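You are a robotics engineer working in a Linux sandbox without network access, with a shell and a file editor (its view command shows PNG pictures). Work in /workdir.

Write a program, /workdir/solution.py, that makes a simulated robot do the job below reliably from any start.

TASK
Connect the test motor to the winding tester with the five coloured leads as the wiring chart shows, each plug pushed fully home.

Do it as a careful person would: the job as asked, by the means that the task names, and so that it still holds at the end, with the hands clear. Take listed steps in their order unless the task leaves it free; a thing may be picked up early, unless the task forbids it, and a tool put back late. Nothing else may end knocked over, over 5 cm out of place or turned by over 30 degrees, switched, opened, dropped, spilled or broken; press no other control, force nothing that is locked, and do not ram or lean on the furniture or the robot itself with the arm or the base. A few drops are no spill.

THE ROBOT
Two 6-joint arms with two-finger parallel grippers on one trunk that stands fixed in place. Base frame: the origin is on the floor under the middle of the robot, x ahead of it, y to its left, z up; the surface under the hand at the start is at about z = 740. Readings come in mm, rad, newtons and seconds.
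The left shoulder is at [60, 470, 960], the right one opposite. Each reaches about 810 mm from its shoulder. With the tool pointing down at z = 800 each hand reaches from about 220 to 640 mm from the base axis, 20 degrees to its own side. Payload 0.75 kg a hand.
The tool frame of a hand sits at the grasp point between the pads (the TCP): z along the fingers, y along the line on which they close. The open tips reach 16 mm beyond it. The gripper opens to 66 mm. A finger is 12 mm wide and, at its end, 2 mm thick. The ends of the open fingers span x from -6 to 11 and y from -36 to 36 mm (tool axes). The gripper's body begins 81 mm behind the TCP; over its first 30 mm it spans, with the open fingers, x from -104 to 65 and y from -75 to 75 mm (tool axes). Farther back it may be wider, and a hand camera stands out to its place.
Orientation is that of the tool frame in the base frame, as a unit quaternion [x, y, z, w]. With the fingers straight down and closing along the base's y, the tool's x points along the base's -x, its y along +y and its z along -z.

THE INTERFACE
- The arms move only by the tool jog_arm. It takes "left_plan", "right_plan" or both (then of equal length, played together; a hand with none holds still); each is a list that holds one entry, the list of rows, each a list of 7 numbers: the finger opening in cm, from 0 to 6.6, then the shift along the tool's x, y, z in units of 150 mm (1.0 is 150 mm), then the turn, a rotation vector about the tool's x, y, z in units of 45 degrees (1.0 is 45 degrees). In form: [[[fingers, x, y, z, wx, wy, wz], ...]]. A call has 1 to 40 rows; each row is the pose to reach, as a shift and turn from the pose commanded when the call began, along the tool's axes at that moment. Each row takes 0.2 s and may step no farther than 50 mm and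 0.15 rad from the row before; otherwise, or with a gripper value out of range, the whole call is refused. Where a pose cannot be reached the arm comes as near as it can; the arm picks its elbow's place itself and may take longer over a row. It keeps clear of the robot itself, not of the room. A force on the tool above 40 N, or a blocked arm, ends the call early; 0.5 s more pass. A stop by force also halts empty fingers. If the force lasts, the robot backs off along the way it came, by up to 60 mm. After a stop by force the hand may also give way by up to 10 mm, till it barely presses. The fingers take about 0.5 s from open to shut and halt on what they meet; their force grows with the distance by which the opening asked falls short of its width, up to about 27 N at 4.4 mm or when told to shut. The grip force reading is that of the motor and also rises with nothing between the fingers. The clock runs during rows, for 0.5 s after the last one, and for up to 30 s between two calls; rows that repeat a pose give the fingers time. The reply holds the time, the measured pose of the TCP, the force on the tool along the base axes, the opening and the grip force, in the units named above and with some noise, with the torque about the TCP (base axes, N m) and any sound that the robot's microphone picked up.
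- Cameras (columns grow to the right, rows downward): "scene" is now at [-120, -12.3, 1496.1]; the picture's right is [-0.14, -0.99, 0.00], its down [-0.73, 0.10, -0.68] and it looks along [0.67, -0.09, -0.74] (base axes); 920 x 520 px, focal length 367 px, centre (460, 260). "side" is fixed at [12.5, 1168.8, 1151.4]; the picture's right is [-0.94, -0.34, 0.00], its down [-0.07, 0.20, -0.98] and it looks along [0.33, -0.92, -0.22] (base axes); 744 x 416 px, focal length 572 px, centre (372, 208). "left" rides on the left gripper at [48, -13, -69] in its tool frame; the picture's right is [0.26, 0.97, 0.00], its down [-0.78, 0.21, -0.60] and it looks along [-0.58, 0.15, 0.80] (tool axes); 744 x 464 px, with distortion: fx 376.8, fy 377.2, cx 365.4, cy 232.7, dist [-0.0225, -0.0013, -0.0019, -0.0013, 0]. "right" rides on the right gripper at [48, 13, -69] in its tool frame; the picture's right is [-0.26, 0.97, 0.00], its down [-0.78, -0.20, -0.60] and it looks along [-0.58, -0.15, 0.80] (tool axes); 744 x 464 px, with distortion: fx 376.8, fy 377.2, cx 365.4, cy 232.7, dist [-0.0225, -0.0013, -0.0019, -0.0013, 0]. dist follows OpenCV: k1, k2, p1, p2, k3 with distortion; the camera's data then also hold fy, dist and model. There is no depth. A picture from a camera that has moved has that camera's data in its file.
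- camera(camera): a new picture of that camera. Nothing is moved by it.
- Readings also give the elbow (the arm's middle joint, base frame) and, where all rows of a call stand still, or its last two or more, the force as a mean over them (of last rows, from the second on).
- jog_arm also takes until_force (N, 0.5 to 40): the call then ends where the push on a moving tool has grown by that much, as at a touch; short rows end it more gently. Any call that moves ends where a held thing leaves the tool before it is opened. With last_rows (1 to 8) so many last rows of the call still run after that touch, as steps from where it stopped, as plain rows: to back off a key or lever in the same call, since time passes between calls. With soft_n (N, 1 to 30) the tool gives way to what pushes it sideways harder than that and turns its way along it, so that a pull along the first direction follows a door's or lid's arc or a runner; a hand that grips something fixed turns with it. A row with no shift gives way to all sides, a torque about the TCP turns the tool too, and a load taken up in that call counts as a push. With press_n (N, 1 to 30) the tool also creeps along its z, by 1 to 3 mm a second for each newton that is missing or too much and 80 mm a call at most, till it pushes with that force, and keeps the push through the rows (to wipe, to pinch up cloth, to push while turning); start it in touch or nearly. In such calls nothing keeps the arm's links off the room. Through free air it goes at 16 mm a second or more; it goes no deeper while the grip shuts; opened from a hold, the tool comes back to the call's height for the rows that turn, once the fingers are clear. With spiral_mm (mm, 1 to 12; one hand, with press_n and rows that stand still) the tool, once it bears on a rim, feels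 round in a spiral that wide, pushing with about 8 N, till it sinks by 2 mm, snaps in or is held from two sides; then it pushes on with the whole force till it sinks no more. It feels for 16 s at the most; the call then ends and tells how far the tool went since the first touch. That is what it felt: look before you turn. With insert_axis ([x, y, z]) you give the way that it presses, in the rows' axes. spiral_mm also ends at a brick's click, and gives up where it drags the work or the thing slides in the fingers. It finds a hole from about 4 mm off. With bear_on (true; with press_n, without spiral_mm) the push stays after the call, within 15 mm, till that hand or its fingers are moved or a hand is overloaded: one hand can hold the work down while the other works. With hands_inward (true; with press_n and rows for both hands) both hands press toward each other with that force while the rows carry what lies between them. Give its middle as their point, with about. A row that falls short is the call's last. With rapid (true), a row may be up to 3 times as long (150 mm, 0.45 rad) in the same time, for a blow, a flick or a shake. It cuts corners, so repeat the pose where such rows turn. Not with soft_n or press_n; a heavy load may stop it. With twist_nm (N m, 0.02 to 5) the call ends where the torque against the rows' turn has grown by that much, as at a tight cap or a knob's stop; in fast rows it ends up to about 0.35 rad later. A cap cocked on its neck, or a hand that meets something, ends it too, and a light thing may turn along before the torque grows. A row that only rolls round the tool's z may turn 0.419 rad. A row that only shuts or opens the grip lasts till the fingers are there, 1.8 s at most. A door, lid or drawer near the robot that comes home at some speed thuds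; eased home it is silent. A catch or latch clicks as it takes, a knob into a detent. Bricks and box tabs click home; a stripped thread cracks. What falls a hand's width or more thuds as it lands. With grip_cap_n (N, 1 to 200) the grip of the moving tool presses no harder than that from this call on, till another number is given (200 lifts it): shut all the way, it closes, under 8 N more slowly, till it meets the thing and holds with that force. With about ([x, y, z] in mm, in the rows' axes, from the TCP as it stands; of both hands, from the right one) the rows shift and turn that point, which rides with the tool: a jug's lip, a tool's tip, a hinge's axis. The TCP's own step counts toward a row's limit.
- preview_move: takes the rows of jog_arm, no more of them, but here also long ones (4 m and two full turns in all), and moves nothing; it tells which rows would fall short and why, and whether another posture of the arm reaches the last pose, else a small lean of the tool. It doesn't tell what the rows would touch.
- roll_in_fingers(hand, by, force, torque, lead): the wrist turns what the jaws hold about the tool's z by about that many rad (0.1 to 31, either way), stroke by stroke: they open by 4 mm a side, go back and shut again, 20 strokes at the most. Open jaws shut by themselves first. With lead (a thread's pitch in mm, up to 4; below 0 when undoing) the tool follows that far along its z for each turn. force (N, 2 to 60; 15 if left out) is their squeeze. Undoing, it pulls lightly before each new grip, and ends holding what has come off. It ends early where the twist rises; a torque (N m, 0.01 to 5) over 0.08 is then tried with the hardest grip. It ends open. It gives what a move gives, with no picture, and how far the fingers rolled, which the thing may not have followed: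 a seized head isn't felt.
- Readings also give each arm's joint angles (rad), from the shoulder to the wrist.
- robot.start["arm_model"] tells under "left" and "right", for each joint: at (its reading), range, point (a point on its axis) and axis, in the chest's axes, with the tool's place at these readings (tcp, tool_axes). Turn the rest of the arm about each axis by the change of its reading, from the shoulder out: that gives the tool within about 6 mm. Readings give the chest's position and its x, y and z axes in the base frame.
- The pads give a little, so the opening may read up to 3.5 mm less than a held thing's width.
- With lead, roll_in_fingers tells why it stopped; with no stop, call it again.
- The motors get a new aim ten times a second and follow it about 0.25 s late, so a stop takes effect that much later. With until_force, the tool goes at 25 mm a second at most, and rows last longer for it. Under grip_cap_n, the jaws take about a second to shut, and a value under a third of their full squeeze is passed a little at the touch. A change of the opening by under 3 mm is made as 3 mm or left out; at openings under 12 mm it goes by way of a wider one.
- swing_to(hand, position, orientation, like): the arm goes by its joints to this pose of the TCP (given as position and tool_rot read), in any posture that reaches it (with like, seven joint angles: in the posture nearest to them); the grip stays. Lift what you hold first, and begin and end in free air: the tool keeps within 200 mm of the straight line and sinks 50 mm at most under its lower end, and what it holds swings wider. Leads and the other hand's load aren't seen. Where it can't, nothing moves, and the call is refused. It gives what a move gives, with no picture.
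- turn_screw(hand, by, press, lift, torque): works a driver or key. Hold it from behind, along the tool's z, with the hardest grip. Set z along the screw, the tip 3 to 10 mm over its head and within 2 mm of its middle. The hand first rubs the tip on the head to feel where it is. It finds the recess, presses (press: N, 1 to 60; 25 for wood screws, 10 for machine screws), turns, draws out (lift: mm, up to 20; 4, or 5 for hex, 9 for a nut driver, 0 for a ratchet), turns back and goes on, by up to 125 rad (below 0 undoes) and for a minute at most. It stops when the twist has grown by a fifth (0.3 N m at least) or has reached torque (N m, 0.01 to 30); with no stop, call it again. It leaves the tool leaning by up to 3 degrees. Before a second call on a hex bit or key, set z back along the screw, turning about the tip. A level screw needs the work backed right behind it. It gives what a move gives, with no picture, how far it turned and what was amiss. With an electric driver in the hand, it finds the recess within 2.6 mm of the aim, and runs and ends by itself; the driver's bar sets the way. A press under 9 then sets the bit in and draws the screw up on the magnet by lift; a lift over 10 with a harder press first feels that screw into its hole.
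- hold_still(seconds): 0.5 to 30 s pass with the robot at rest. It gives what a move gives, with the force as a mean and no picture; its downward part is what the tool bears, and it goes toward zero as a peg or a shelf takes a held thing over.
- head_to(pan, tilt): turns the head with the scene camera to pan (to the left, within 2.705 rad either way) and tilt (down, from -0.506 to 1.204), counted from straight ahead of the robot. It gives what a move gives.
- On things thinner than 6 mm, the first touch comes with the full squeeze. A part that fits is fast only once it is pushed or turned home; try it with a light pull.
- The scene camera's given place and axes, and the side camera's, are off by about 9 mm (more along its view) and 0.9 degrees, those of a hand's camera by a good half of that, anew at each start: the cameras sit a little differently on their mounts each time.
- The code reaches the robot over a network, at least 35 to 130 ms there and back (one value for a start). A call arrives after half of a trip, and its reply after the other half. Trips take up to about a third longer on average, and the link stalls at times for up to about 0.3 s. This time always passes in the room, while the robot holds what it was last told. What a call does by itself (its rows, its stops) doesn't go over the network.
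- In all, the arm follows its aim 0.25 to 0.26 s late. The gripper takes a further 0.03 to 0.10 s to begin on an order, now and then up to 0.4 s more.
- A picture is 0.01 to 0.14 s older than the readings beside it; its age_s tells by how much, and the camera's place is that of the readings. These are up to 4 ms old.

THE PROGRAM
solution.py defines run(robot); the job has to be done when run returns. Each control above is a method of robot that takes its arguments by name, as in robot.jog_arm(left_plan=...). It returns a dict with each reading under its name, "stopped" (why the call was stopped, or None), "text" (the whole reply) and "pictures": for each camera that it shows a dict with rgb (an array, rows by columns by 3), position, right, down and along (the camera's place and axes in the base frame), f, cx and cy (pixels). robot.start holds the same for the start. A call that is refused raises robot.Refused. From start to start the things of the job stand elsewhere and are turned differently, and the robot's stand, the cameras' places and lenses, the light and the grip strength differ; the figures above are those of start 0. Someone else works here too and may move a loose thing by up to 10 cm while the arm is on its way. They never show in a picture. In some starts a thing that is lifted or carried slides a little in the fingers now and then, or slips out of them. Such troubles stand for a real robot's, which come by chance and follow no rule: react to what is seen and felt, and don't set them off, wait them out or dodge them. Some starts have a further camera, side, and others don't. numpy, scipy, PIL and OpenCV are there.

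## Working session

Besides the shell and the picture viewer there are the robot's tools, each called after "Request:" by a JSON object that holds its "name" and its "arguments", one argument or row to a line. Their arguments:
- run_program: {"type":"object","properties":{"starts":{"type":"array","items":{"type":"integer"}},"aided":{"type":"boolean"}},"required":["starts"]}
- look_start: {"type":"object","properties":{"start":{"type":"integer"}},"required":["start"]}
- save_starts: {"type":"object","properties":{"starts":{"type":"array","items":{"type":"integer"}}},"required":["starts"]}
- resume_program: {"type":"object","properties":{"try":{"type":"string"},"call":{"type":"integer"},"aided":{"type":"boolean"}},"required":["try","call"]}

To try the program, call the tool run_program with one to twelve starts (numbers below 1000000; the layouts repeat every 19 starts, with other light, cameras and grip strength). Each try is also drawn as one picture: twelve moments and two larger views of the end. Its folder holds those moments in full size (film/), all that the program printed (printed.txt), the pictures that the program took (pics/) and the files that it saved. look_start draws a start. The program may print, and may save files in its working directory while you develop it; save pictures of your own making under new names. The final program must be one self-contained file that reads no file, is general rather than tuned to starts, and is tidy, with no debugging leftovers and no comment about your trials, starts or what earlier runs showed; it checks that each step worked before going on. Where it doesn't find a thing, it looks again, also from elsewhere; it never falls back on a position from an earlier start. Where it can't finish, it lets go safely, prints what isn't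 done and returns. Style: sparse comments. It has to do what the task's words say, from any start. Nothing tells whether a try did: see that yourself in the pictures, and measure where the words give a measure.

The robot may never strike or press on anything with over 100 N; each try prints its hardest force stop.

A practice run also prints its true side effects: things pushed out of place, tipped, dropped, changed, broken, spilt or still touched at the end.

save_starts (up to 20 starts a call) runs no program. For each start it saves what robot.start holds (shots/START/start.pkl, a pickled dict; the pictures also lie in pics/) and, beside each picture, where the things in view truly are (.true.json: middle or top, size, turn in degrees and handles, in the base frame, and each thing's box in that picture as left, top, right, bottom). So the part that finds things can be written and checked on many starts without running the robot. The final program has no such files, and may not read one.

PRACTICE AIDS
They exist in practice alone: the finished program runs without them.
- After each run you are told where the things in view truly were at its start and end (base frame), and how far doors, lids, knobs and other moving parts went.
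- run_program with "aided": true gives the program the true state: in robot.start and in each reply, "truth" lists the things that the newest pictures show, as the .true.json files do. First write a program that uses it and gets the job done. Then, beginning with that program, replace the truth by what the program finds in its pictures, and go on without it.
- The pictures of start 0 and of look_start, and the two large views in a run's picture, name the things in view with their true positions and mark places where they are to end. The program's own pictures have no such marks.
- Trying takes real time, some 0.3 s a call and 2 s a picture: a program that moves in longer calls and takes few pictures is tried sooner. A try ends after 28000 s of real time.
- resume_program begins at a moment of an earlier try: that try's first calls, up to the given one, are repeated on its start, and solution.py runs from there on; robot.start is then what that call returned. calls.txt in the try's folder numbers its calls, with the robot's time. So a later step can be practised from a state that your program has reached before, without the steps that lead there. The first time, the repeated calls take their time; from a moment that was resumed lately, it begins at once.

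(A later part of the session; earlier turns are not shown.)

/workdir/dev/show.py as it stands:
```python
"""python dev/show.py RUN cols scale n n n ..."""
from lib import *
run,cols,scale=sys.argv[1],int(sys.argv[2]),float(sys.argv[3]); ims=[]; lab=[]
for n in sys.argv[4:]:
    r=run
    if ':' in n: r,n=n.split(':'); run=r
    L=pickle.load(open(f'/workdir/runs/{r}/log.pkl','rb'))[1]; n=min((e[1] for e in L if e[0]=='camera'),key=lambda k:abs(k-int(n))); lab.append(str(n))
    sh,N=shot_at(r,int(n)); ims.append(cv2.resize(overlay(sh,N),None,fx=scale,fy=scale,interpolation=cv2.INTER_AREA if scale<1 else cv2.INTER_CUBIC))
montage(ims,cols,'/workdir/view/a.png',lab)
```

Request:
{"name": "run_program", "arguments": {
  "starts": [163,168,93,149,150,151,152,153,154,155,156,157]
}}

```text
start 163: the program ran to its end; ended at 810 s after 719 calls; force stops 0; side effects: none; picture: runs/042_start163/film.png
truly, at the start (base frame, mm): red test lead middle [378.0, 31.0, 743.0]; red plug middle [367.0, 352.0, 747.0], turned 2.0 degrees; red plug middle [389.0, -289.0, 747.0], turned 2.0 degrees; yellow test lead middle [346.0, -89.0, 743.0]; yellow plug middle [301.0, 229.0, 747.0], turned 8.0 degrees; yellow plug middle [391.0, -406.0, 747.0], turned 8.0 degrees; blue test lead middle [440.0, -33.0, 743.0]; blue plug middle [437.0, 287.0, 747.0], turned 0.0 degrees; blue plug middle [442.0, -354.0, 747.0], turned 0.0 degrees; black test lead middle [479.0, -75.0, 743.0]; black plug middle [474.0, 245.0, 747.0], turned 1.0 degrees; black plug middle [484.0, -396.0, 747.0], turned 1.0 degrees; green test lead middle [296.0, 7.0, 743.0]; green plug middle [264.0, 326.0, 747.0], turned 6.0 degrees; green plug middle [327.0, -312.0, 747.0], turned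 6.0 degrees; winding tester middle [618.0, 86.0, 802.0], turned -87.0 degrees
truly, at the end (base frame, mm): red test lead middle [367.0, -5.0, 757.0]; red plug middle [515.0, 161.0, 782.0], turned -87.0 degrees; red plug middle [512.0, -196.0, 782.0], turned 84.0 degrees; yellow test lead middle [357.0, -20.0, 757.0]; yellow plug middle [517.0, 121.0, 782.0], turned -87.0 degrees; yellow plug middle [516.0, -156.0, 782.0], turned 84.0 degrees; blue test lead middle [375.0, -80.0, 760.0]; blue plug middle [519.0, 81.0, 782.0], turned -87.0 degrees; blue plug middle [503.0, -275.0, 782.0], turned -97.0 degrees; black test lead middle [377.0, -146.0, 754.0]; black plug middle [520.0, 41.0, 782.0], turned -87.0 degrees; black plug middle [499.0, -315.0, 782.0], turned 84.0 degrees; green test lead middle [361.0, -77.0, 759.0]; green plug middle [523.0, 1.0, 782.0], turned -87.0 degrees; green plug middle [508.0, -235.0, 782.0], turned 84.0 degrees; thumb nut middle [355.0, 450.0, 747.0], turned -90.0 degrees
T: the black plug is not held well enough
All ten plugs are home.

start 168: the program ran to its end; ended at 819 s after 696 calls; force stops 0; side effects: none; picture: runs/042_start168/film.png
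truly, at the start (base frame, mm): red test lead middle [459.0, -30.0, 743.0]; red plug middle [471.0, 291.0, 747.0], turned -1.0 degrees; red plug middle [456.0, -351.0, 747.0], turned 2.0 degrees; yellow test lead middle [279.0, -81.0, 743.0]; yellow plug middle [278.0, 240.0, 747.0], turned 0.0 degrees; yellow plug middle [279.0, -401.0, 747.0], turned 0.0 degrees; blue test lead middle [484.0, -113.0, 743.0]; blue plug middle [446.0, 206.0, 747.0], turned 6.0 degrees; blue plug middle [525.0, -430.0, 747.0], turned 7.0 degrees; black test lead middle [491.0, -123.0, 745.0]; black plug middle [490.0, 181.0, 747.0], turned 22.0 degrees; black plug middle [480.0, -431.0, 747.0], turned 13.0 degrees; green test lead middle [340.0, -105.0, 743.0]; green plug middle [321.0, 215.0, 747.0], turned 4.0 degrees; green plug middle [360.0, -425.0, 747.0], turned 4.0 degrees; winding tester middle [621.0, 10.0, 802.0], turned -84.0 degrees
truly, at the end (base frame, mm): red test lead middle [373.0, -40.0, 757.0]; red plug middle [514.0, 80.0, 782.0], turned -85.0 degrees; red plug middle [529.0, -214.0, 782.0], turned 90.0 degrees; yellow test lead middle [364.0, -100.0, 758.0]; yellow plug middle [518.0, 40.0, 782.0], turned -84.0 degrees; yellow plug middle [530.0, -174.0, 782.0], turned 90.0 degrees; blue test lead middle [387.0, -126.0, 757.0]; blue plug middle [522.0, 1.0, 782.0], turned -85.0 degrees; blue plug middle [529.0, -294.0, 782.0], turned 90.0 degrees; black test lead middle [386.0, -162.0, 754.0]; black plug middle [526.0, -39.0, 782.0], turned -85.0 degrees; black plug middle [529.0, -334.0, 782.0], turned 90.0 degrees; green test lead middle [372.0, -130.0, 759.0]; green plug middle [530.0, -79.0, 782.0], turned -85.0 degrees; green plug middle [529.0,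 -254.0, 782.0], turned 89.0 degrees; thumb nut middle [355.0, 400.0, 747.0], turned -90.0 degrees
All ten plugs are home.

start 93: the program ran to its end; ended at 729 s after 694 calls; force stops 0; side effects: none; picture: runs/042_start93/film.png
truly, at the start (base frame, mm): red test lead middle [327.0, 69.0, 743.0]; red plug middle [294.0, 386.0, 747.0], turned 6.0 degrees; red plug middle [366.0, -247.0, 747.0], turned 8.0 degrees; yellow test lead middle [268.0, -22.0, 743.0]; yellow plug middle [277.0, 299.0, 747.0], turned -2.0 degrees; yellow plug middle [260.0, -342.0, 747.0], turned -2.0 degrees; blue test lead middle [432.0, 51.0, 743.0]; blue plug middle [447.0, 369.0, 747.0], turned -16.0 degrees; blue plug middle [439.0, -270.0, 747.0], turned -1.0 degrees; black test lead middle [478.0, -67.0, 743.0]; black plug middle [458.0, 241.0, 747.0], turned 19.0 degrees; black plug middle [460.0, -381.0, 747.0], turned 1.0 degrees; green test lead middle [323.0, 15.0, 744.0]; green plug middle [353.0, 332.0, 747.0], turned 1.0 degrees; green plug middle [310.0, -304.0, 747.0], turned -5.0 degrees; test motor middle [599.0, -172.0, 810.0], turned -89.0 degrees
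truly, at the end (base frame, mm): red test lead middle [351.0, 42.0, 756.0]; red plug middle [502.0, 228.0, 782.0], turned -84.0 degrees; red plug middle [494.0, -134.0, 782.0], turned 91.0 degrees; yellow test lead middle [347.0, 31.0, 757.0]; yellow plug middle [506.0, 188.0, 782.0], turned -84.0 degrees; yellow plug middle [494.0, -94.0, 782.0], turned 91.0 degrees; blue test lead middle [369.0, -28.0, 759.0]; blue plug middle [511.0, 149.0, 782.0], turned -84.0 degrees; blue plug middle [495.0, -214.0, 782.0], turned -90.0 degrees; black test lead middle [377.0, -90.0, 754.0]; black plug middle [515.0, 109.0, 782.0], turned -84.0 degrees; black plug middle [496.0, -254.0, 782.0], turned 91.0 degrees; green test lead middle [348.0, -32.0, 757.0]; green plug middle [519.0, 69.0, 782.0], turned -84.0 degrees; green plug middle [495.0, -174.0, 782.0], turned 91.0 degrees; thumb nut middle [355.0, 500.0, 747.0], turned -90.0 degrees
W: the blue plug is not held well enough
All ten plugs are home.

start 149: the program ran to its end; ended at 1321 s after 1155 calls; force stops 0; side effects: none; picture: runs/042_start149/film.png
truly, at the start (base frame, mm): red test lead middle [459.0, -30.0, 743.0]; red plug middle [471.0, 291.0, 747.0], turned -1.0 degrees; red plug middle [456.0, -351.0, 747.0], turned 2.0 degrees; yellow test lead middle [279.0, -81.0, 743.0]; yellow plug middle [278.0, 240.0, 747.0], turned 0.0 degrees; yellow plug middle [279.0, -401.0, 747.0], turned 0.0 degrees; blue test lead middle [484.0, -113.0, 743.0]; blue plug middle [446.0, 206.0, 747.0], turned 6.0 degrees; blue plug middle [525.0, -430.0, 747.0], turned 7.0 degrees; black test lead middle [491.0, -123.0, 745.0]; black plug middle [490.0, 181.0, 747.0], turned 22.0 degrees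; black plug middle [480.0, -431.0, 747.0], turned 13.0 degrees; green test lead middle [340.0, -105.0, 743.0]; green plug middle [321.0, 215.0, 747.0], turned 4.0 degrees; green plug middle [360.0, -425.0, 747.0], turned 4.0 degrees; test motor middle [634.0, -255.0, 810.0], turned -90.0 degrees
truly, at the end (base frame, mm): red test lead middle [409.0, -100.0, 761.0]; red plug middle [514.0, 80.0, 782.0], turned -84.0 degrees; red plug middle [529.0, -214.0, 782.0], turned 90.0 degrees; yellow test lead middle [429.0, -164.0, 761.0]; yellow plug middle [518.0, 40.0, 782.0], turned -84.0 degrees; yellow plug middle [530.0, -174.0, 782.0], turned 90.0 degrees; blue test lead middle [377.0, -177.0, 754.0]; blue plug middle [522.0, 1.0, 782.0], turned -84.0 degrees; blue plug middle [529.0, -294.0, 782.0], turned 89.0 degrees; black test lead middle [423.0, -150.0, 762.0]; black plug middle [526.0, -39.0, 782.0], turned -85.0 degrees; black plug middle [528.0, -334.0, 782.0], turned -91.0 degrees; green test lead middle [446.0, -243.0, 769.0]; green plug middle [530.0, -79.0, 782.0], turned -84.0 degrees; green plug middle [529.0, -254.0, 782.0], turned 90.0 degrees; thumb nut middle [355.0, 400.0, 747.0], turned -90.0 degrees
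PTC: the black plug is not where it was
PTC: the black plug is not in the fingers
PTC: the black plug is not where it was
PTC: the black plug is not where it was
U: the red plug is out of its socket
All ten plugs are home.

start 150: the program ran to its end; ended at 810 s after 737 calls; force stops 0; side effects: none; picture: runs/042_start150/film.png
truly, at the start (base frame, mm): red test lead middle [327.0, 69.0, 743.0]; red plug middle [294.0, 386.0, 747.0], turned 6.0 degrees; red plug middle [366.0, -247.0, 747.0], turned 8.0 degrees; yellow test lead middle [268.0, -22.0, 743.0]; yellow plug middle [277.0, 299.0, 747.0], turned -2.0 degrees; yellow plug middle [260.0, -342.0, 747.0], turned -2.0 degrees; blue test lead middle [432.0, 51.0, 743.0]; blue plug middle [447.0, 369.0, 747.0], turned -16.0 degrees; blue plug middle [439.0, -270.0, 747.0], turned -1.0 degrees; black test lead middle [478.0, -67.0, 743.0]; black plug middle [458.0, 241.0, 747.0], turned 19.0 degrees; black plug middle [460.0, -381.0, 747.0], turned 1.0 degrees; green test lead middle [323.0, 15.0, 744.0]; green plug middle [353.0, 332.0, 747.0], turned 1.0 degrees; green plug middle [310.0, -304.0, 747.0], turned -5.0 degrees; winding tester middle [610.0, 159.0, 802.0], turned -84.0 degrees
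truly, at the end (base frame, mm): red test lead middle [352.0, 39.0, 756.0]; red plug middle [502.0, 228.0, 782.0], turned -84.0 degrees; red plug middle [494.0, -134.0, 782.0], turned 91.0 degrees; yellow test lead middle [344.0, 41.0, 758.0]; yellow plug middle [506.0, 188.0, 782.0], turned 114.0 degrees; yellow plug middle [494.0, -94.0, 782.0], turned 91.0 degrees; blue test lead middle [367.0, -12.0, 758.0]; blue plug middle [511.0, 149.0, 782.0], turned -84.0 degrees; blue plug middle [495.0, -214.0, 782.0], turned -89.0 degrees; black test lead middle [379.0, -89.0, 754.0]; black plug middle [515.0, 109.0, 782.0], turned -84.0 degrees; black plug middle [496.0, -254.0, 782.0], turned 91.0 degrees; green test lead middle [349.0, -34.0, 756.0]; green plug middle [520.0, 69.0, 782.0], turned -84.0 degrees; green plug middle [495.0, -174.0, 782.0], turned 91.0 degrees; thumb nut middle [355.0, 500.0, 747.0], turned -90.0 degrees
L2: the yellow plug is not held well enough
PTC: a place is out of reach
All ten plugs are home.

start 151: the program ran to its end; ended at 872 s after 780 calls; force stops 0; side effects: none; picture: runs/042_start151/film.png
truly, at the start (base frame, mm): red test lead middle [377.0, -20.0, 743.0]; red plug middle [370.0, 300.0, 747.0], turned 1.0 degrees; red plug middle [385.0, -340.0, 747.0], turned 2.0 degrees; yellow test lead middle [274.0, 90.0, 743.0]; yellow plug middle [291.0, 410.0, 747.0], turned -3.0 degrees; yellow plug middle [256.0, -230.0, 747.0], turned -3.0 degrees; blue test lead middle [480.0, 112.0, 743.0]; blue plug middle [521.0, 430.0, 747.0], turned -7.0 degrees; blue plug middle [408.0, -199.0, 747.0], turned -24.0 degrees; black test lead middle [446.0, 0.0, 743.0]; black plug middle [455.0,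 320.0, 747.0], turned -2.0 degrees; black plug middle [437.0, -320.0, 747.0], turned -4.0 degrees; green test lead middle [347.0, 164.0, 743.0]; green plug middle [367.0, 484.0, 747.0], turned -4.0 degrees; green plug middle [327.0, -156.0, 747.0], turned -4.0 degrees; winding tester middle [603.0, 176.0, 802.0], turned -95.0 degrees
truly, at the end (base frame, mm): red test lead middle [366.0, 87.0, 758.0]; red plug middle [511.0, 264.0, 782.0], turned 85.0 degrees; red plug middle [505.0, -55.0, 782.0], turned 84.0 degrees; yellow test lead middle [347.0, 115.0, 757.0]; yellow plug middle [508.0, 224.0, 782.0], turned -95.0 degrees; yellow plug middle [509.0, -15.0, 782.0], turned 84.0 degrees; blue test lead middle [366.0, 55.0, 760.0]; blue plug middle [504.0, 185.0, 782.0], turned -95.0 degrees; blue plug middle [497.0, -135.0, 782.0], turned -96.0 degrees; black test lead middle [373.0, 32.0, 757.0]; black plug middle [501.0, 145.0, 782.0], turned -95.0 degrees; black plug middle [493.0, -174.0, 782.0], turned 84.0 degrees; green test lead middle [338.0, 40.0, 759.0]; green plug middle [497.0, 105.0, 782.0], turned -95.0 degrees; green plug middle [501.0, -95.0, 782.0], turned 85.0 degrees; thumb nut middle [355.0, 550.0, 747.0], turned -90.0 degrees
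L2: the yellow plug is not held well enough
All ten plugs are home.

start 152: the program ran to its end; ended at 683 s after 650 calls; force stops 0; side effects: none; picture: runs/042_start152/film.png
truly, at the start (base frame, mm): red test lead middle [371.0, -21.0, 743.0]; red plug middle [370.0, 300.0, 747.0], turned 0.0 degrees; red plug middle [373.0, -341.0, 747.0], turned 0.0 degrees; yellow test lead middle [284.0, -42.0, 743.0]; yellow plug middle [303.0, 278.0, 747.0], turned -4.0 degrees; yellow plug middle [264.0, -362.0, 747.0], turned -4.0 degrees; blue test lead middle [429.0, -3.0, 743.0]; blue plug middle [443.0, 317.0, 747.0], turned -2.0 degrees; blue plug middle [416.0, -323.0, 747.0], turned -2.0 degrees; black test lead middle [489.0, -63.0, 743.0]; black plug middle [477.0, 257.0, 747.0], turned 2.0 degrees; black plug middle [500.0, -384.0, 747.0], turned 2.0 degrees; green test lead middle [329.0, 46.0, 743.0]; green plug middle [329.0, 367.0, 747.0], turned 0.0 degrees; green plug middle [328.0, -274.0, 747.0], turned 0.0 degrees; winding tester middle [626.0, 151.0, 802.0], turned -84.0 degrees
truly, at the end (base frame, mm): red test lead middle [388.0, 13.0, 756.0]; red plug middle [519.0, 220.0, 782.0], turned -84.0 degrees; red plug middle [536.0, -138.0, 782.0], turned 85.0 degrees; yellow test lead middle [373.0, 20.0, 758.0]; yellow plug middle [523.0, 180.0, 782.0], turned -84.0 degrees; yellow plug middle [539.0, -98.0, 782.0], turned 85.0 degrees; blue test lead middle [387.0, -17.0, 756.0]; blue plug middle [527.0, 140.0, 782.0], turned -84.0 degrees; blue plug middle [529.0, -218.0, 782.0], turned 85.0 degrees; black test lead middle [389.0, -46.0, 756.0]; black plug middle [532.0, 100.0, 782.0], turned -84.0 degrees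; black plug middle [524.0, -258.0, 782.0], turned 85.0 degrees; green test lead middle [384.0, -12.0, 760.0]; green plug middle [536.0, 61.0, 782.0], turned -84.0 degrees; green plug middle [532.0, -178.0, 782.0], turned 86.0 degrees; thumb nut middle [355.0, 500.0, 747.0], turned -90.0 degrees
All ten plugs are home.

start 153: the program ran to its end; ended at 829 s after 790 calls; force stops 0; side effects: none; picture: runs/042_start153/film.png
truly, at the start (base frame, mm): red test lead middle [336.0, 92.0, 743.0]; red plug middle [322.0, 407.0, 747.0], turned -6.0 degrees; red plug middle [365.0, -224.0, 747.0], turned 4.0 degrees; yellow test lead middle [266.0, -58.0, 743.0]; yellow plug middle [267.0, 263.0, 747.0], turned 0.0 degrees; yellow plug middle [265.0, -378.0, 747.0], turned 0.0 degrees; blue test lead middle [425.0, 2.0, 743.0]; blue plug middle [404.0, 322.0, 747.0], turned 4.0 degrees; blue plug middle [445.0, -318.0, 747.0], turned 4.0 degrees; black test lead middle [471.0, -18.0, 743.0]; black plug middle [458.0, 303.0, 747.0], turned 2.0 degrees; black plug middle [484.0, -338.0, 747.0], turned 2.0 degrees; green test lead middle [318.0, 12.0, 744.0]; green plug middle [352.0, 326.0, 747.0], turned -9.0 degrees; green plug middle [321.0, -305.0, 747.0], turned -2.0 degrees; test motor middle [628.0, -156.0, 810.0], turned -104.0 degrees
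truly, at the end (base frame, mm): red test lead middle [360.0, 60.0, 756.0]; red plug middle [495.0, 218.0, 782.0], turned -85.0 degrees; red plug middle [536.0, -92.0, 782.0], turned 76.0 degrees; yellow test lead middle [359.0, 53.0, 758.0]; yellow plug middle [498.0, 178.0, 782.0], turned -85.0 degrees; yellow plug middle [545.0, -53.0, 782.0], turned 76.0 degrees; blue test lead middle [369.0, -13.0, 760.0]; blue plug middle [501.0, 139.0, 782.0], turned -86.0 degrees; blue plug middle [517.0, -170.0, 782.0], turned -104.0 degrees; black test lead middle [366.0, -69.0, 756.0]; black plug middle [504.0, 99.0, 782.0], turned -85.0 degrees; black plug middle [507.0, -209.0, 782.0], turned 77.0 degrees; green test lead middle [359.0, 8.0, 759.0]; green plug middle [508.0, 59.0, 782.0], turned -85.0 degrees; green plug middle [526.0, -131.0, 782.0], turned 76.0 degrees; thumb nut middle [355.0, 500.0, 747.0], turned -90.0 degrees
PE: the green plug sits badly in the fingers
L1: the arm was stopped
PTC: the black plug is not held well enough
All ten plugs are home.

start 154: the program ran to its end; ended at 759 s after 745 calls; force stops 0; side effects: none; picture: runs/042_start154/film.png
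truly, at the start (base frame, mm): red test lead middle [362.0, 147.0, 743.0]; red plug middle [343.0, 467.0, 747.0], turned 3.0 degrees; red plug middle [382.0, -173.0, 747.0], turned 3.0 degrees; yellow test lead middle [257.0, -1.0, 743.0]; yellow plug middle [257.0, 320.0, 747.0], turned 0.0 degrees; yellow plug middle [257.0, -321.0, 747.0], turned 0.0 degrees; blue test lead middle [437.0, 100.0, 743.0]; blue plug middle [429.0, 420.0, 747.0], turned 1.0 degrees; blue plug middle [445.0, -221.0, 747.0], turned 1.0 degrees; black test lead middle [483.0, 4.0, 743.0]; black plug middle [500.0, 324.0, 747.0], turned -3.0 degrees; black plug middle [465.0, -316.0, 747.0], turned -3.0 degrees; green test lead middle [318.0, 110.0, 743.0]; green plug middle [306.0, 430.0, 747.0], turned 2.0 degrees; green plug middle [329.0, -211.0, 747.0], turned 2.0 degrees; winding tester middle [637.0, 184.0, 802.0], turned -85.0 degrees
truly, at the end (base frame, mm): red test lead middle [380.0, 81.0, 757.0]; red plug middle [531.0, 255.0, 782.0], turned -85.0 degrees; red plug middle [530.0, -92.0, 782.0], turned 83.0 degrees; yellow test lead middle [376.0, 76.0, 757.0]; yellow plug middle [534.0, 215.0, 782.0], turned -85.0 degrees; yellow plug middle [535.0, -52.0, 782.0], turned 83.0 degrees; blue test lead middle [397.0, 30.0, 759.0]; blue plug middle [538.0, 175.0, 782.0], turned -85.0 degrees; blue plug middle [520.0, -171.0, 782.0], turned -97.0 degrees; black test lead middle [397.0, -49.0, 755.0]; black plug middle [541.0, 136.0, 782.0], turned -85.0 degrees; black plug middle [515.0, -211.0, 782.0], turned 82.0 degrees; green test lead middle [381.0, 24.0, 759.0]; green plug middle [545.0, 96.0, 782.0], turned -85.0 degrees; green plug middle [525.0, -131.0, 782.0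], turned -153.0 degrees; thumb nut middle [355.0, 550.0, 747.0], turned -90.0 degrees
PTC: the black plug is not held well enough
All ten plugs are home.

start 155: the program ran to its end; ended at 685 s after 653 calls; force stops 0; side effects: none; picture: runs/042_start155/film.png
truly, at the start (base frame, mm): red test lead middle [381.0, 121.0, 743.0]; red plug middle [402.0, 441.0, 747.0], turned -4.0 degrees; red plug middle [360.0, -199.0, 747.0], turned -4.0 degrees; yellow test lead middle [289.0, 95.0, 743.0]; yellow plug middle [302.0, 415.0, 747.0], turned -2.0 degrees; yellow plug middle [275.0, -225.0, 747.0], turned -2.0 degrees; blue test lead middle [411.0, 3.0, 743.0]; blue plug middle [408.0, 324.0, 747.0], turned 0.0 degrees; blue plug middle [413.0, -317.0, 747.0], turned 0.0 degrees; black test lead middle [474.0, 45.0, 743.0]; black plug middle [465.0, 365.0, 747.0], turned 2.0 degrees; black plug middle [484.0, -276.0, 747.0], turned 2.0 degrees; green test lead middle [310.0, 13.0, 743.0]; green plug middle [340.0, 332.0, 747.0], turned -5.0 degrees; green plug middle [280.0, -306.0, 747.0], turned -5.0 degrees; test motor middle [595.0, -103.0, 810.0], turned -89.0 degrees
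truly, at the end (base frame, mm): red test lead middle [379.0, 113.0, 755.0]; red plug middle [531.0, 312.0, 782.0], turned -98.0 degrees; red plug middle [489.0, -66.0, 782.0], turned 91.0 degrees; yellow test lead middle [354.0, 117.0, 756.0]; yellow plug middle [525.0, 273.0, 782.0], turned -98.0 degrees; yellow plug middle [488.0, -26.0, 782.0], turned 91.0 degrees; blue test lead middle [376.0, 33.0, 753.0]; blue plug middle [520.0, 233.0, 782.0], turned -98.0 degrees; blue plug middle [491.0, -146.0, 782.0], turned 91.0 degrees; black test lead middle [370.0, 17.0, 754.0]; black plug middle [514.0, 193.0, 782.0], turned -98.0 degrees; black plug middle [492.0, -186.0, 782.0], turned 91.0 degrees; green test lead middle [355.0, 72.0, 756.0]; green plug middle [509.0, 154.0, 782.0], turned -98.0 degrees; green plug middle [490.0, -106.0, 782.0], turned 91.0 degrees; thumb nut middle [355.0, 550.0, 747.0], turned -90.0 degrees
All ten plugs are home.

start 156: the program ran to its end; ended at 788 s after 742 calls; force stops 0; side effects: none; picture: runs/042_start156/film.png
truly, at the start (base frame, mm): red test lead middle [382.0, 65.0, 743.0]; red plug middle [357.0, 384.0, 747.0], turned 5.0 degrees; red plug middle [409.0, -255.0, 747.0], turned 5.0 degrees; yellow test lead middle [281.0, -55.0, 743.0]; yellow plug middle [282.0, 266.0, 747.0], turned 0.0 degrees; yellow plug middle [279.0, -375.0, 747.0], turned 0.0 degrees; blue test lead middle [419.0, -41.0, 743.0]; blue plug middle [408.0, 279.0, 747.0], turned 2.0 degrees; blue plug middle [429.0, -362.0, 747.0], turned 2.0 degrees; black test lead middle [482.0, -10.0, 743.0]; black plug middle [460.0, 310.0, 747.0], turned 4.0 degrees; black plug middle [503.0, -329.0, 747.0], turned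 4.0 degrees; green test lead middle [360.0, -44.0, 743.0]; green plug middle [345.0, 276.0, 747.0], turned 3.0 degrees; green plug middle [376.0, -364.0, 747.0], turned 3.0 degrees; winding tester middle [634.0, 154.0, 802.0], turned -91.0 degrees
truly, at the end (base frame, mm): red test lead middle [374.0, 43.0, 757.0]; red plug middle [535.0, 235.0, 782.0], turned -91.0 degrees; red plug middle [491.0, -122.0, 782.0], turned 95.0 degrees; yellow test lead middle [362.0, 34.0, 763.0]; yellow plug middle [535.0, 196.0, 782.0], turned -94.0 degrees; yellow plug middle [488.0, -82.0, 782.0], turned 95.0 degrees; blue test lead middle [380.0, -37.0, 754.0]; blue plug middle [534.0, 155.0, 782.0], turned -91.0 degrees; blue plug middle [499.0, -202.0, 782.0], turned 95.0 degrees; black test lead middle [373.0, -50.0, 756.0]; black plug middle [534.0, 116.0, 782.0], turned -91.0 degrees; black plug middle [502.0, -241.0, 782.0], turned 95.0 degrees; green test lead middle [363.0, -34.0, 756.0]; green plug middle [533.0, 76.0, 782.0], turned -91.0 degrees; green plug middle [494.0, -162.0, 782.0], turned 95.0 degrees; thumb nut middle [355.0, 500.0, 747.0], turned -90.0 degrees
V: the yellow plug is not held well enough
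U: the red plug sits badly in the fingers
PE: the green plug is not held well enough
All ten plugs are home.

start 157: the program ran to its end; ended at 768 s after 702 calls; force stops 0; side effects: none; picture: runs/042_start157/film.png
truly, at the start (base frame, mm): red test lead middle [387.0, 9.0, 743.0]; red plug middle [384.0, 330.0, 747.0], turned 1.0 degrees; red plug middle [390.0, -311.0, 747.0], turned 1.0 degrees; yellow test lead middle [299.0, 4.0, 743.0]; yellow plug middle [301.0, 324.0, 747.0], turned 0.0 degrees; yellow plug middle [296.0, -317.0, 747.0], turned 0.0 degrees; blue test lead middle [443.0, 14.0, 743.0]; blue plug middle [436.0, 335.0, 747.0], turned 1.0 degrees; blue plug middle [450.0, -306.0, 747.0], turned 1.0 degrees; black test lead middle [503.0, -39.0, 743.0]; black plug middle [490.0, 282.0, 747.0], turned 2.0 degrees; black plug middle [515.0, -359.0, 747.0], turned 2.0 degrees; green test lead middle [337.0, -33.0, 743.0]; green plug middle [341.0, 288.0, 747.0], turned -1.0 degrees; green plug middle [334.0, -353.0, 747.0], turned -1.0 degrees; test motor middle [618.0, -144.0, 810.0], turned -74.0 degrees
truly, at the end (base frame, mm): red test lead middle [375.0, -2.0, 756.0]; red plug middle [517.0, 205.0, 782.0], turned -79.0 degrees; red plug middle [507.0, -134.0, 782.0], turned 106.0 degrees; yellow test lead middle [361.0, -13.0, 761.0]; yellow plug middle [525.0, 165.0, 782.0], turned -88.0 degrees; yellow plug middle [496.0, -95.0, 782.0], turned 106.0 degrees; blue test lead middle [390.0, -42.0, 760.0]; blue plug middle [532.0, 126.0, 782.0], turned -79.0 degrees; blue plug middle [528.0, -211.0, 782.0], turned -74.0 degrees; black test lead middle [397.0, -102.0, 755.0]; black plug middle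 [540.0, 87.0, 782.0], turned -79.0 degrees; black plug middle [539.0, -249.0, 782.0], turned 105.0 degrees; green test lead middle [375.0, -53.0, 757.0]; green plug middle [547.0, 48.0, 782.0], turned -79.0 degrees; green plug middle [517.0, -172.0, 782.0], turned 106.0 degrees; thumb nut middle [355.0, 500.0, 747.0], turned -90.0 degrees
L3: the arm was stopped
PE: the arm was stopped
All ten plugs are home.
```

```bash
cd /workdir; grep -n "job\|trouble\|!!\|tow\|shift\|lost" runs/042_start149/notes.txt | cut -c1-170 | head -120
```

```text
27:26 l job red L1 set()
30:29 r job red U set()
33:32 r job red U set()
36:34 r shift plug [ 463. -359.  748.] -86 place [ 452. -359.  748.] -80 grasp [-17.   0.  14.] 0
80:85    !! snap None
89:94 l job red L1 set()
92:97 l job red L1 set()
138:142    !! snap None
144:149 r job blue W set()
147:152 r job blue W set()
150:154 r shift plug [ 534. -440.  748.] -81 place [ 527. -434.  748.] -30 grasp [-13.   0.  10.] 0
190:203    !! snap None
196:210 l job blue L3 set()
200:215 r job black PTC set()
210:232 r job black PTC set()
213:234 r shift plug [ 514. -275.  746.] -118 place [ 485. -186.  746.] -70 grasp [-24.  -9.  13.] 0
215:237 r trouble the black plug is not where it was
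216:241 r job black PTC set()
225:256 r job black PTC set()
228:260 r tow black plug [ 461. -218.  746.] -10
229:263 r tow black plug [ 463. -214.  746.] 2
230:265 r tow black plug [ 463. -214.  746.] 2
238:276    !! pop None
251:295 r shift plug [ 377. -193.  748.] 77 place [ 410. -218.  748.] -10 grasp [-17.   7.  13.] 4
256:307 r lost black
257:307 r trouble the black plug is not in the fingers
258:312 l job yellow L2 set()
261:315 l job yellow L2 set()
313:364    !! snap None
319:371 r job yellow V set()
322:374 r job yellow V set()
361:415    !! snap None
367:422 l job green E {'T'}
370:425 l job green E {'T'}
431:488    !! snap None
437:495 r job green PE set()
441:500 r job green PE set()
493:551    !! snap None
499:558 l job black T {'L3'}
502:561 l job black T {'L3'}
505:563 l shift plug [504. 197. 741.] 65 place [501. 192. 741.] 20 grasp [-13.   0.  10.] 0
564:632    !! snap None
570:639 r job black PTC set()
579:654 l job blue L3 set()
583:659 l job blue L3 set()
646:718    !! snap None
652:725 r job black PTC set()
655:728 r job black PTC set()
658:730 r shift plug [ 388. -232.  745.] -142 place [ 385. -179.  745.] -80 grasp [-17.   2.  14.] 0
661:735 r trouble the black plug is not where it was
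662:739 r job black PTC set()
671:754 r job black PTC set()
674:756 r shift plug [ 387. -234.  744.] -143 place [ 384. -181.  744.] -80 grasp [-17.   2.  14.] 0
677:761 r trouble the black plug is not where it was
678:765 r job black PTC set()
687:780 r job black PTC set()
690:782 r shift plug [ 387. -233.  747.] -142 place [ 382. -180.  747.] -80 grasp [-17.   2.  10.] 0
703:812 r tow black plug [ 389. -169.  745.] -166
704:816 r tow black plug [ 389. -169.  745.] -166
705:818 r tow black plug [ 389. -169.  745.] -166
725:850 r tow black plug [ 391. -187.  747.] -85
726:853 r tow black plug [ 380. -182.  747.] -79
727:855 r tow black plug [ 378. -181.  747.] -79
918:1032    !! snap None
924:1039 l job blue L3 set()
927:1041 l job black T {'L3'}
930:1043 l job red L1 set()
933:1045 l job yellow L2 set()
936:1047 l job green E {'T'}
939:1050 r job blue W set()
942:1052 r job black PTC set()
945:1054 r job red U set()
948:1056 r trouble the red plug is out of its socket
949:1060 r job yellow V set()
952:1062 r job green PE set()
955:1065 r job red U set()
960:1072 r job red U set()
1004:1120    !! snap None
1010:1127 l job blue L3 set()
1013:1129 l job black T {'L3'}
1016:1131 l job red L1 set()
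1019:1133 l job yellow L2 set()
1022:1135 l job green E {'T'}
1028:1144 r job blue W set()
1031:1146 r job black PTC set()
1034:1148 r job red U set()
1037:1150 r job yellow V set()
1040:1152 r job green PE set()
```

```bash
cd /workdir; sed -n '196,257p;652,740p' runs/042_start149/notes.txt | cut -c1-150; cd dev; python show.py 042_start149 3 0.8 234 237 256 260 263 265 730 735 782 
```

```text
210 l job blue L3 set()
212 l sight blue score 0.88 plug [435. 206. 745.] 96 0.83/122
214 l sight blue score 0.75 plug [415. 166. 745.] 92 0.70/103
214 l size {'red': np.float64(3.5)}
215 r job black PTC set()
217 r sight black score 0.00 plug [ 499. -448.  745.] -78 None
219 r survey black score 0.46 plug [ 523. -292.  745.] -102
221 r survey black score 0.42 plug [ 523. -293.  745.] -102
223 r survey black score 0.66 plug [ 535. -241.  745.] 72
225 r survey black score 0.51 plug [ 520. -289.  745.] -102
227 r survey black score 0.69 plug [ 510. -275.  745.] -120
229 r survey black score 0.00 None
231 r sight black score 0.68 plug [ 510. -275.  745.] -120 0.64/94
231 r size {None: 2}
232 r job black PTC set()
234 r sight black score 0.69 plug [ 514. -276.  746.] -118 0.74/109
234 r ground [22. 22.] False False
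234 r shift plug [ 514. -275.  746.] -118 place [ 485. -186.  746.] -70 grasp [-24.  -9.  13.] 0
237 r sight black score 0.00 plug [ 514. -275.  746.] -118 0.12/15
237 r trouble the black plug is not where it was
241 r job black PTC set()
243 r survey black score 0.43 plug [ 532. -246.  745.] 78
245 r survey black score 0.46 plug [ 523. -293.  745.] -102
247 r survey black score 0.66 plug [ 522. -280.  745.] -108
249 r survey black score 0.51 plug [ 523. -291.  745.] -96
251 r survey black score 0.47 plug [ 507. -278.  745.] -120
253 r survey black score 0.00 None
255 r sight black score 0.65 plug [ 522. -280.  745.] -108 0.74/109
255 r size {None: 2}
256 r job black PTC set()
258 r sight black score 0.70 plug [ 514. -276.  746.] -118 0.76/111
258 r ground [22. 22.] False False
260 r tow black plug [ 461. -218.  746.] -10
263 r tow black plug [ 463. -214.  746.] 2
265 r tow black plug [ 463. -214.  746.] 2
267 r down [ 0.5 -1.1  9. ] F [1. 1. 2.]
268 r down [ 0.1 -1.1  5.4] F [ 2. -0.  2.]
269 r down [3.1 1.2 4.8] F [-3. -3.  1.]
270 r down [0.5 0.5 1.1] F [3. 1. 5.]
271 r down [0.8 0.7 1.1] F [-8. -4.  9.]
274 r down [0.  1.3] F [-1. -1. -3.]
275 r down [0.2 1.3] F [13.  3. -2.]
276    !! pop None
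276 r down [0.4 1.3] F [ 3.  2. -1.]
277 r down [0.6 1.3] F [ 2.  2. -2.]
278 r down [0.8 1.3] F [ 2.  2. -2.]
279 r down [1.  1.3] F [ 2.  4. -2.]
283 r survey black score 0.63 plug [ 380. -202.  745.] 90
285 r survey black score 0.65 plug [ 382. -196.  745.] 90
287 r survey black score 0.61 plug [ 378. -196.  745.] 90
289 r survey black score 0.65 plug [ 385. -192.  745.] 78
291 r survey black score 0.46 plug [308. -48. 745.] 54
293 r survey black score 0.62 plug [ 386. -200.  745.] 84
295 r sight black score 0.65 plug [ 382. -196.  745.] 90 0.52/77
295 r ground [10.5 22. ] False True
295 r shift plug [ 377. -193.  748.] 77 place [ 410. -218.  748.] -10 grasp [-17.   7.  13.] 4
298 r sight black score 0.63 plug [ 377. -193.  748.] 77 0.35/42
300 r sight black score 0.56 plug [ 368. -196.  744.] 77 0.50/60
302 r down [0.8 1.3 7.1] F [-3. -2.  4.]
303 r down [ 1.9 -0.1  5.6] F [-6. -3. 11.]
307 r lost black
307 r trouble the black plug is not in the fingers
725 r job black PTC set()
727 r sight black score 0.60 plug [ 387. -228.  745.] -139 0.44/65
727 r size {None: 2, 'red': np.float64(1.5)}
728 r job black PTC set()
730 r sight black score 0.59 plug [ 388. -232.  746.] -142 0.47/69
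730 r ground [21.5 10.5] False True
730 r shift plug [ 388. -232.  745.] -142 place [ 385. -179.  745.] -80 grasp [-17.   2.  14.] 0
733 r sight black score 0.57 plug [ 388. -232.  745.] -142 0.33/49
735 r sight black score 0.56 plug [ 386. -233.  744.] -143 0.23/34
735 r trouble the black plug is not where it was
739 r job black PTC set()
741 r survey black score 0.52 plug [ 399. -239.  745.] -138
743 r survey black score 0.56 plug [ 396. -233.  745.] -144
745 r survey black score 0.57 plug [ 393. -235.  745.] -144
747 r survey black score 0.66 plug [ 418. -205.  745.] 42
749 r survey black score 0.64 plug [ 409. -208.  745.] 42
751 r survey black score 0.53 plug [ 395. -234.  745.] -150
753 r sight black score 0.61 plug [ 418. -205.  745.] 42 0.50/73
753 r size {'yellow': 2}
754 r job black PTC set()
756 r sight black score 0.58 plug [ 382. -231.  747.] -145 0.44/65
756 r ground [22.  11.5] False True
756 r shift plug [ 387. -234.  744.] -143 place [ 384. -181.  744.] -80 grasp [-17.   2.  14.] 0
759 r sight black score 0.56 plug [ 387. -234.  744.] -143 0.33/49
761 r sight black score 0.54 plug [ 386. -233.  745.] -143 0.25/37
761 r trouble the black plug is not where it was
765 r job black PTC set()
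767 r survey black score 0.54 plug [ 399. -239.  745.] -138
769 r survey black score 0.57 plug [ 395. -233.  745.] -144
771 r survey black score 0.59 plug [ 396. -236.  745.] -138
773 r survey black score 0.64 plug [ 418. -205.  745.] 42
775 r survey black score 0.66 plug [ 411. -207.  745.] 42
777 r survey black score 0.54 plug [ 389. -230.  745.] -162
779 r sight black score 0.60 plug [ 411. -207.  745.] 42 0.33/49
779 r size {None: 2, 'red': np.float64(1.5)}
780 r job black PTC set()
782 r sight black score 0.62 plug [ 380. -226.  748.] -145 0.53/78
782 r ground [22.  13.5] False False
782 r shift plug [ 387. -233.  747.] -142 place [ 382. -180.  747.] -80 grasp [-17.   2.  10.] 0
785 r sight black score 0.56 plug [ 387. -233.  747.] -142 0.40/59
787 r sight black score 0.60 plug [ 386. -233.  746.] -142 0.32/47
789 r down [0.7 1.1 7.5] F [1. 0. 3.]
790 r down [-1.2 -0.8  1.6] F [-4. -2.  3.]
791 r down [-0.8 -0.1  0.1] F [1. 1. 2.]
794 r feel black 0.43/37 [-9.4 -1.1 16.4] [  5. -77.   1.] gap 15.0
796 r down [ 0.8 -0.2  5.7] F [1. 1. 1.]
797 r down [ 0.4 -0.5  0.6] F [-2. -4.  1.]
802 r sight black score 0.78 plug [ 383. -177.  745.] -82 0.68/91
802 r crept [21.8 -0.1  5.6] yaw -0.10
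806 r sight black score 0.57 plug [ 386. -199.  751.] -82 0.33/49
806 r ground [22.   9.5] True True
812 r tow black plug [ 389. -169.  745.] -166
816 r tow black plug [ 389. -169.  745.] -166
818 r tow black plug [ 389. -169.  745.] -166
820 r down [ 2.7 -0.4  6.7] F [-1. -0.  1.]
821 r down [-1.3 -1.3  6.7] F [-3. -2.  1.]
822 r down [-0.9 -0.7  4.3] F [1. 2. 2.]
823 r down [-3.7 -0.7  3.2] F [-5. -2.  4.]
824 r down [-4.2 -1.1  2.5] F [ 3.  1. 10.]
827 r down [0.  2.9] F [-1.  0. -2.]
828 r down [0.2 2.9] F [ 3.  2. -2.]
829 r down [0.4 2.9] F [ 4.  2. -2.]
830 r down [0.6 2.9] F [ 3.  3. -1.]
831 r down [0.8 2.9] F [ 2.  2. -1.]
832 r down [1.  2.9] F [ 3.  3. -2.]
836 r survey black score 0.57 plug [ 397. -222.  745.] -78
838 r survey black score 0.62 plug [ 398. -221.  745.] -78
840 r survey black score 0.58 plug [ 395. -224.  745.] -78
842 r survey black score 0.64 plug [ 395. -214.  745.] -78
844 r survey black score 0.36 plug [ 256. -115.  745.] -102
846 r survey black score 0.58 plug [ 400. -221.  745.] -78
848 r sight black score 0.71 plug [ 395. -214.  745.] -78 0.79/114
848 r ground [9.5 9.5] True True
850 r tow black plug [ 391. -187.  747.] -85
853 r tow black plug [ 380. -182.  747.] -79
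855 r tow black plug [ 378. -181.  747.] -79
857 r down [ 1.2 -1.4  9.3] F [1. 0. 0.]
858 r down [-0.8  0.5  6.9] F [-2. -3.  1.]
859 r down [ 0.4 -0.9  2.9] F [0. 0. 1.]
860 r down [-0.4  0.1  1.1] F [-3. -2.  1.]
861 r down [-0.8  0.6 -0.8] F [2. 2. 7.]
863 r down [0.  5.1] F [ 1. -1. -2.]
864 r down [0.2 5.1] F [ 3.  2. -2.]
865 r down [0.4 5.1] F [ 2.  3. -3.]
866 r down [0.6 5.1] F [ 2.  3. -2.]
867 r down [0.8 4.8] F [ 3.  2. -2.]
868 r down [1.  4.8] F [ 4.  3. -2.]
872 r survey black score 0.00 None
874 r survey black score 0.53 plug [ 327. -184.  745.] -72
```

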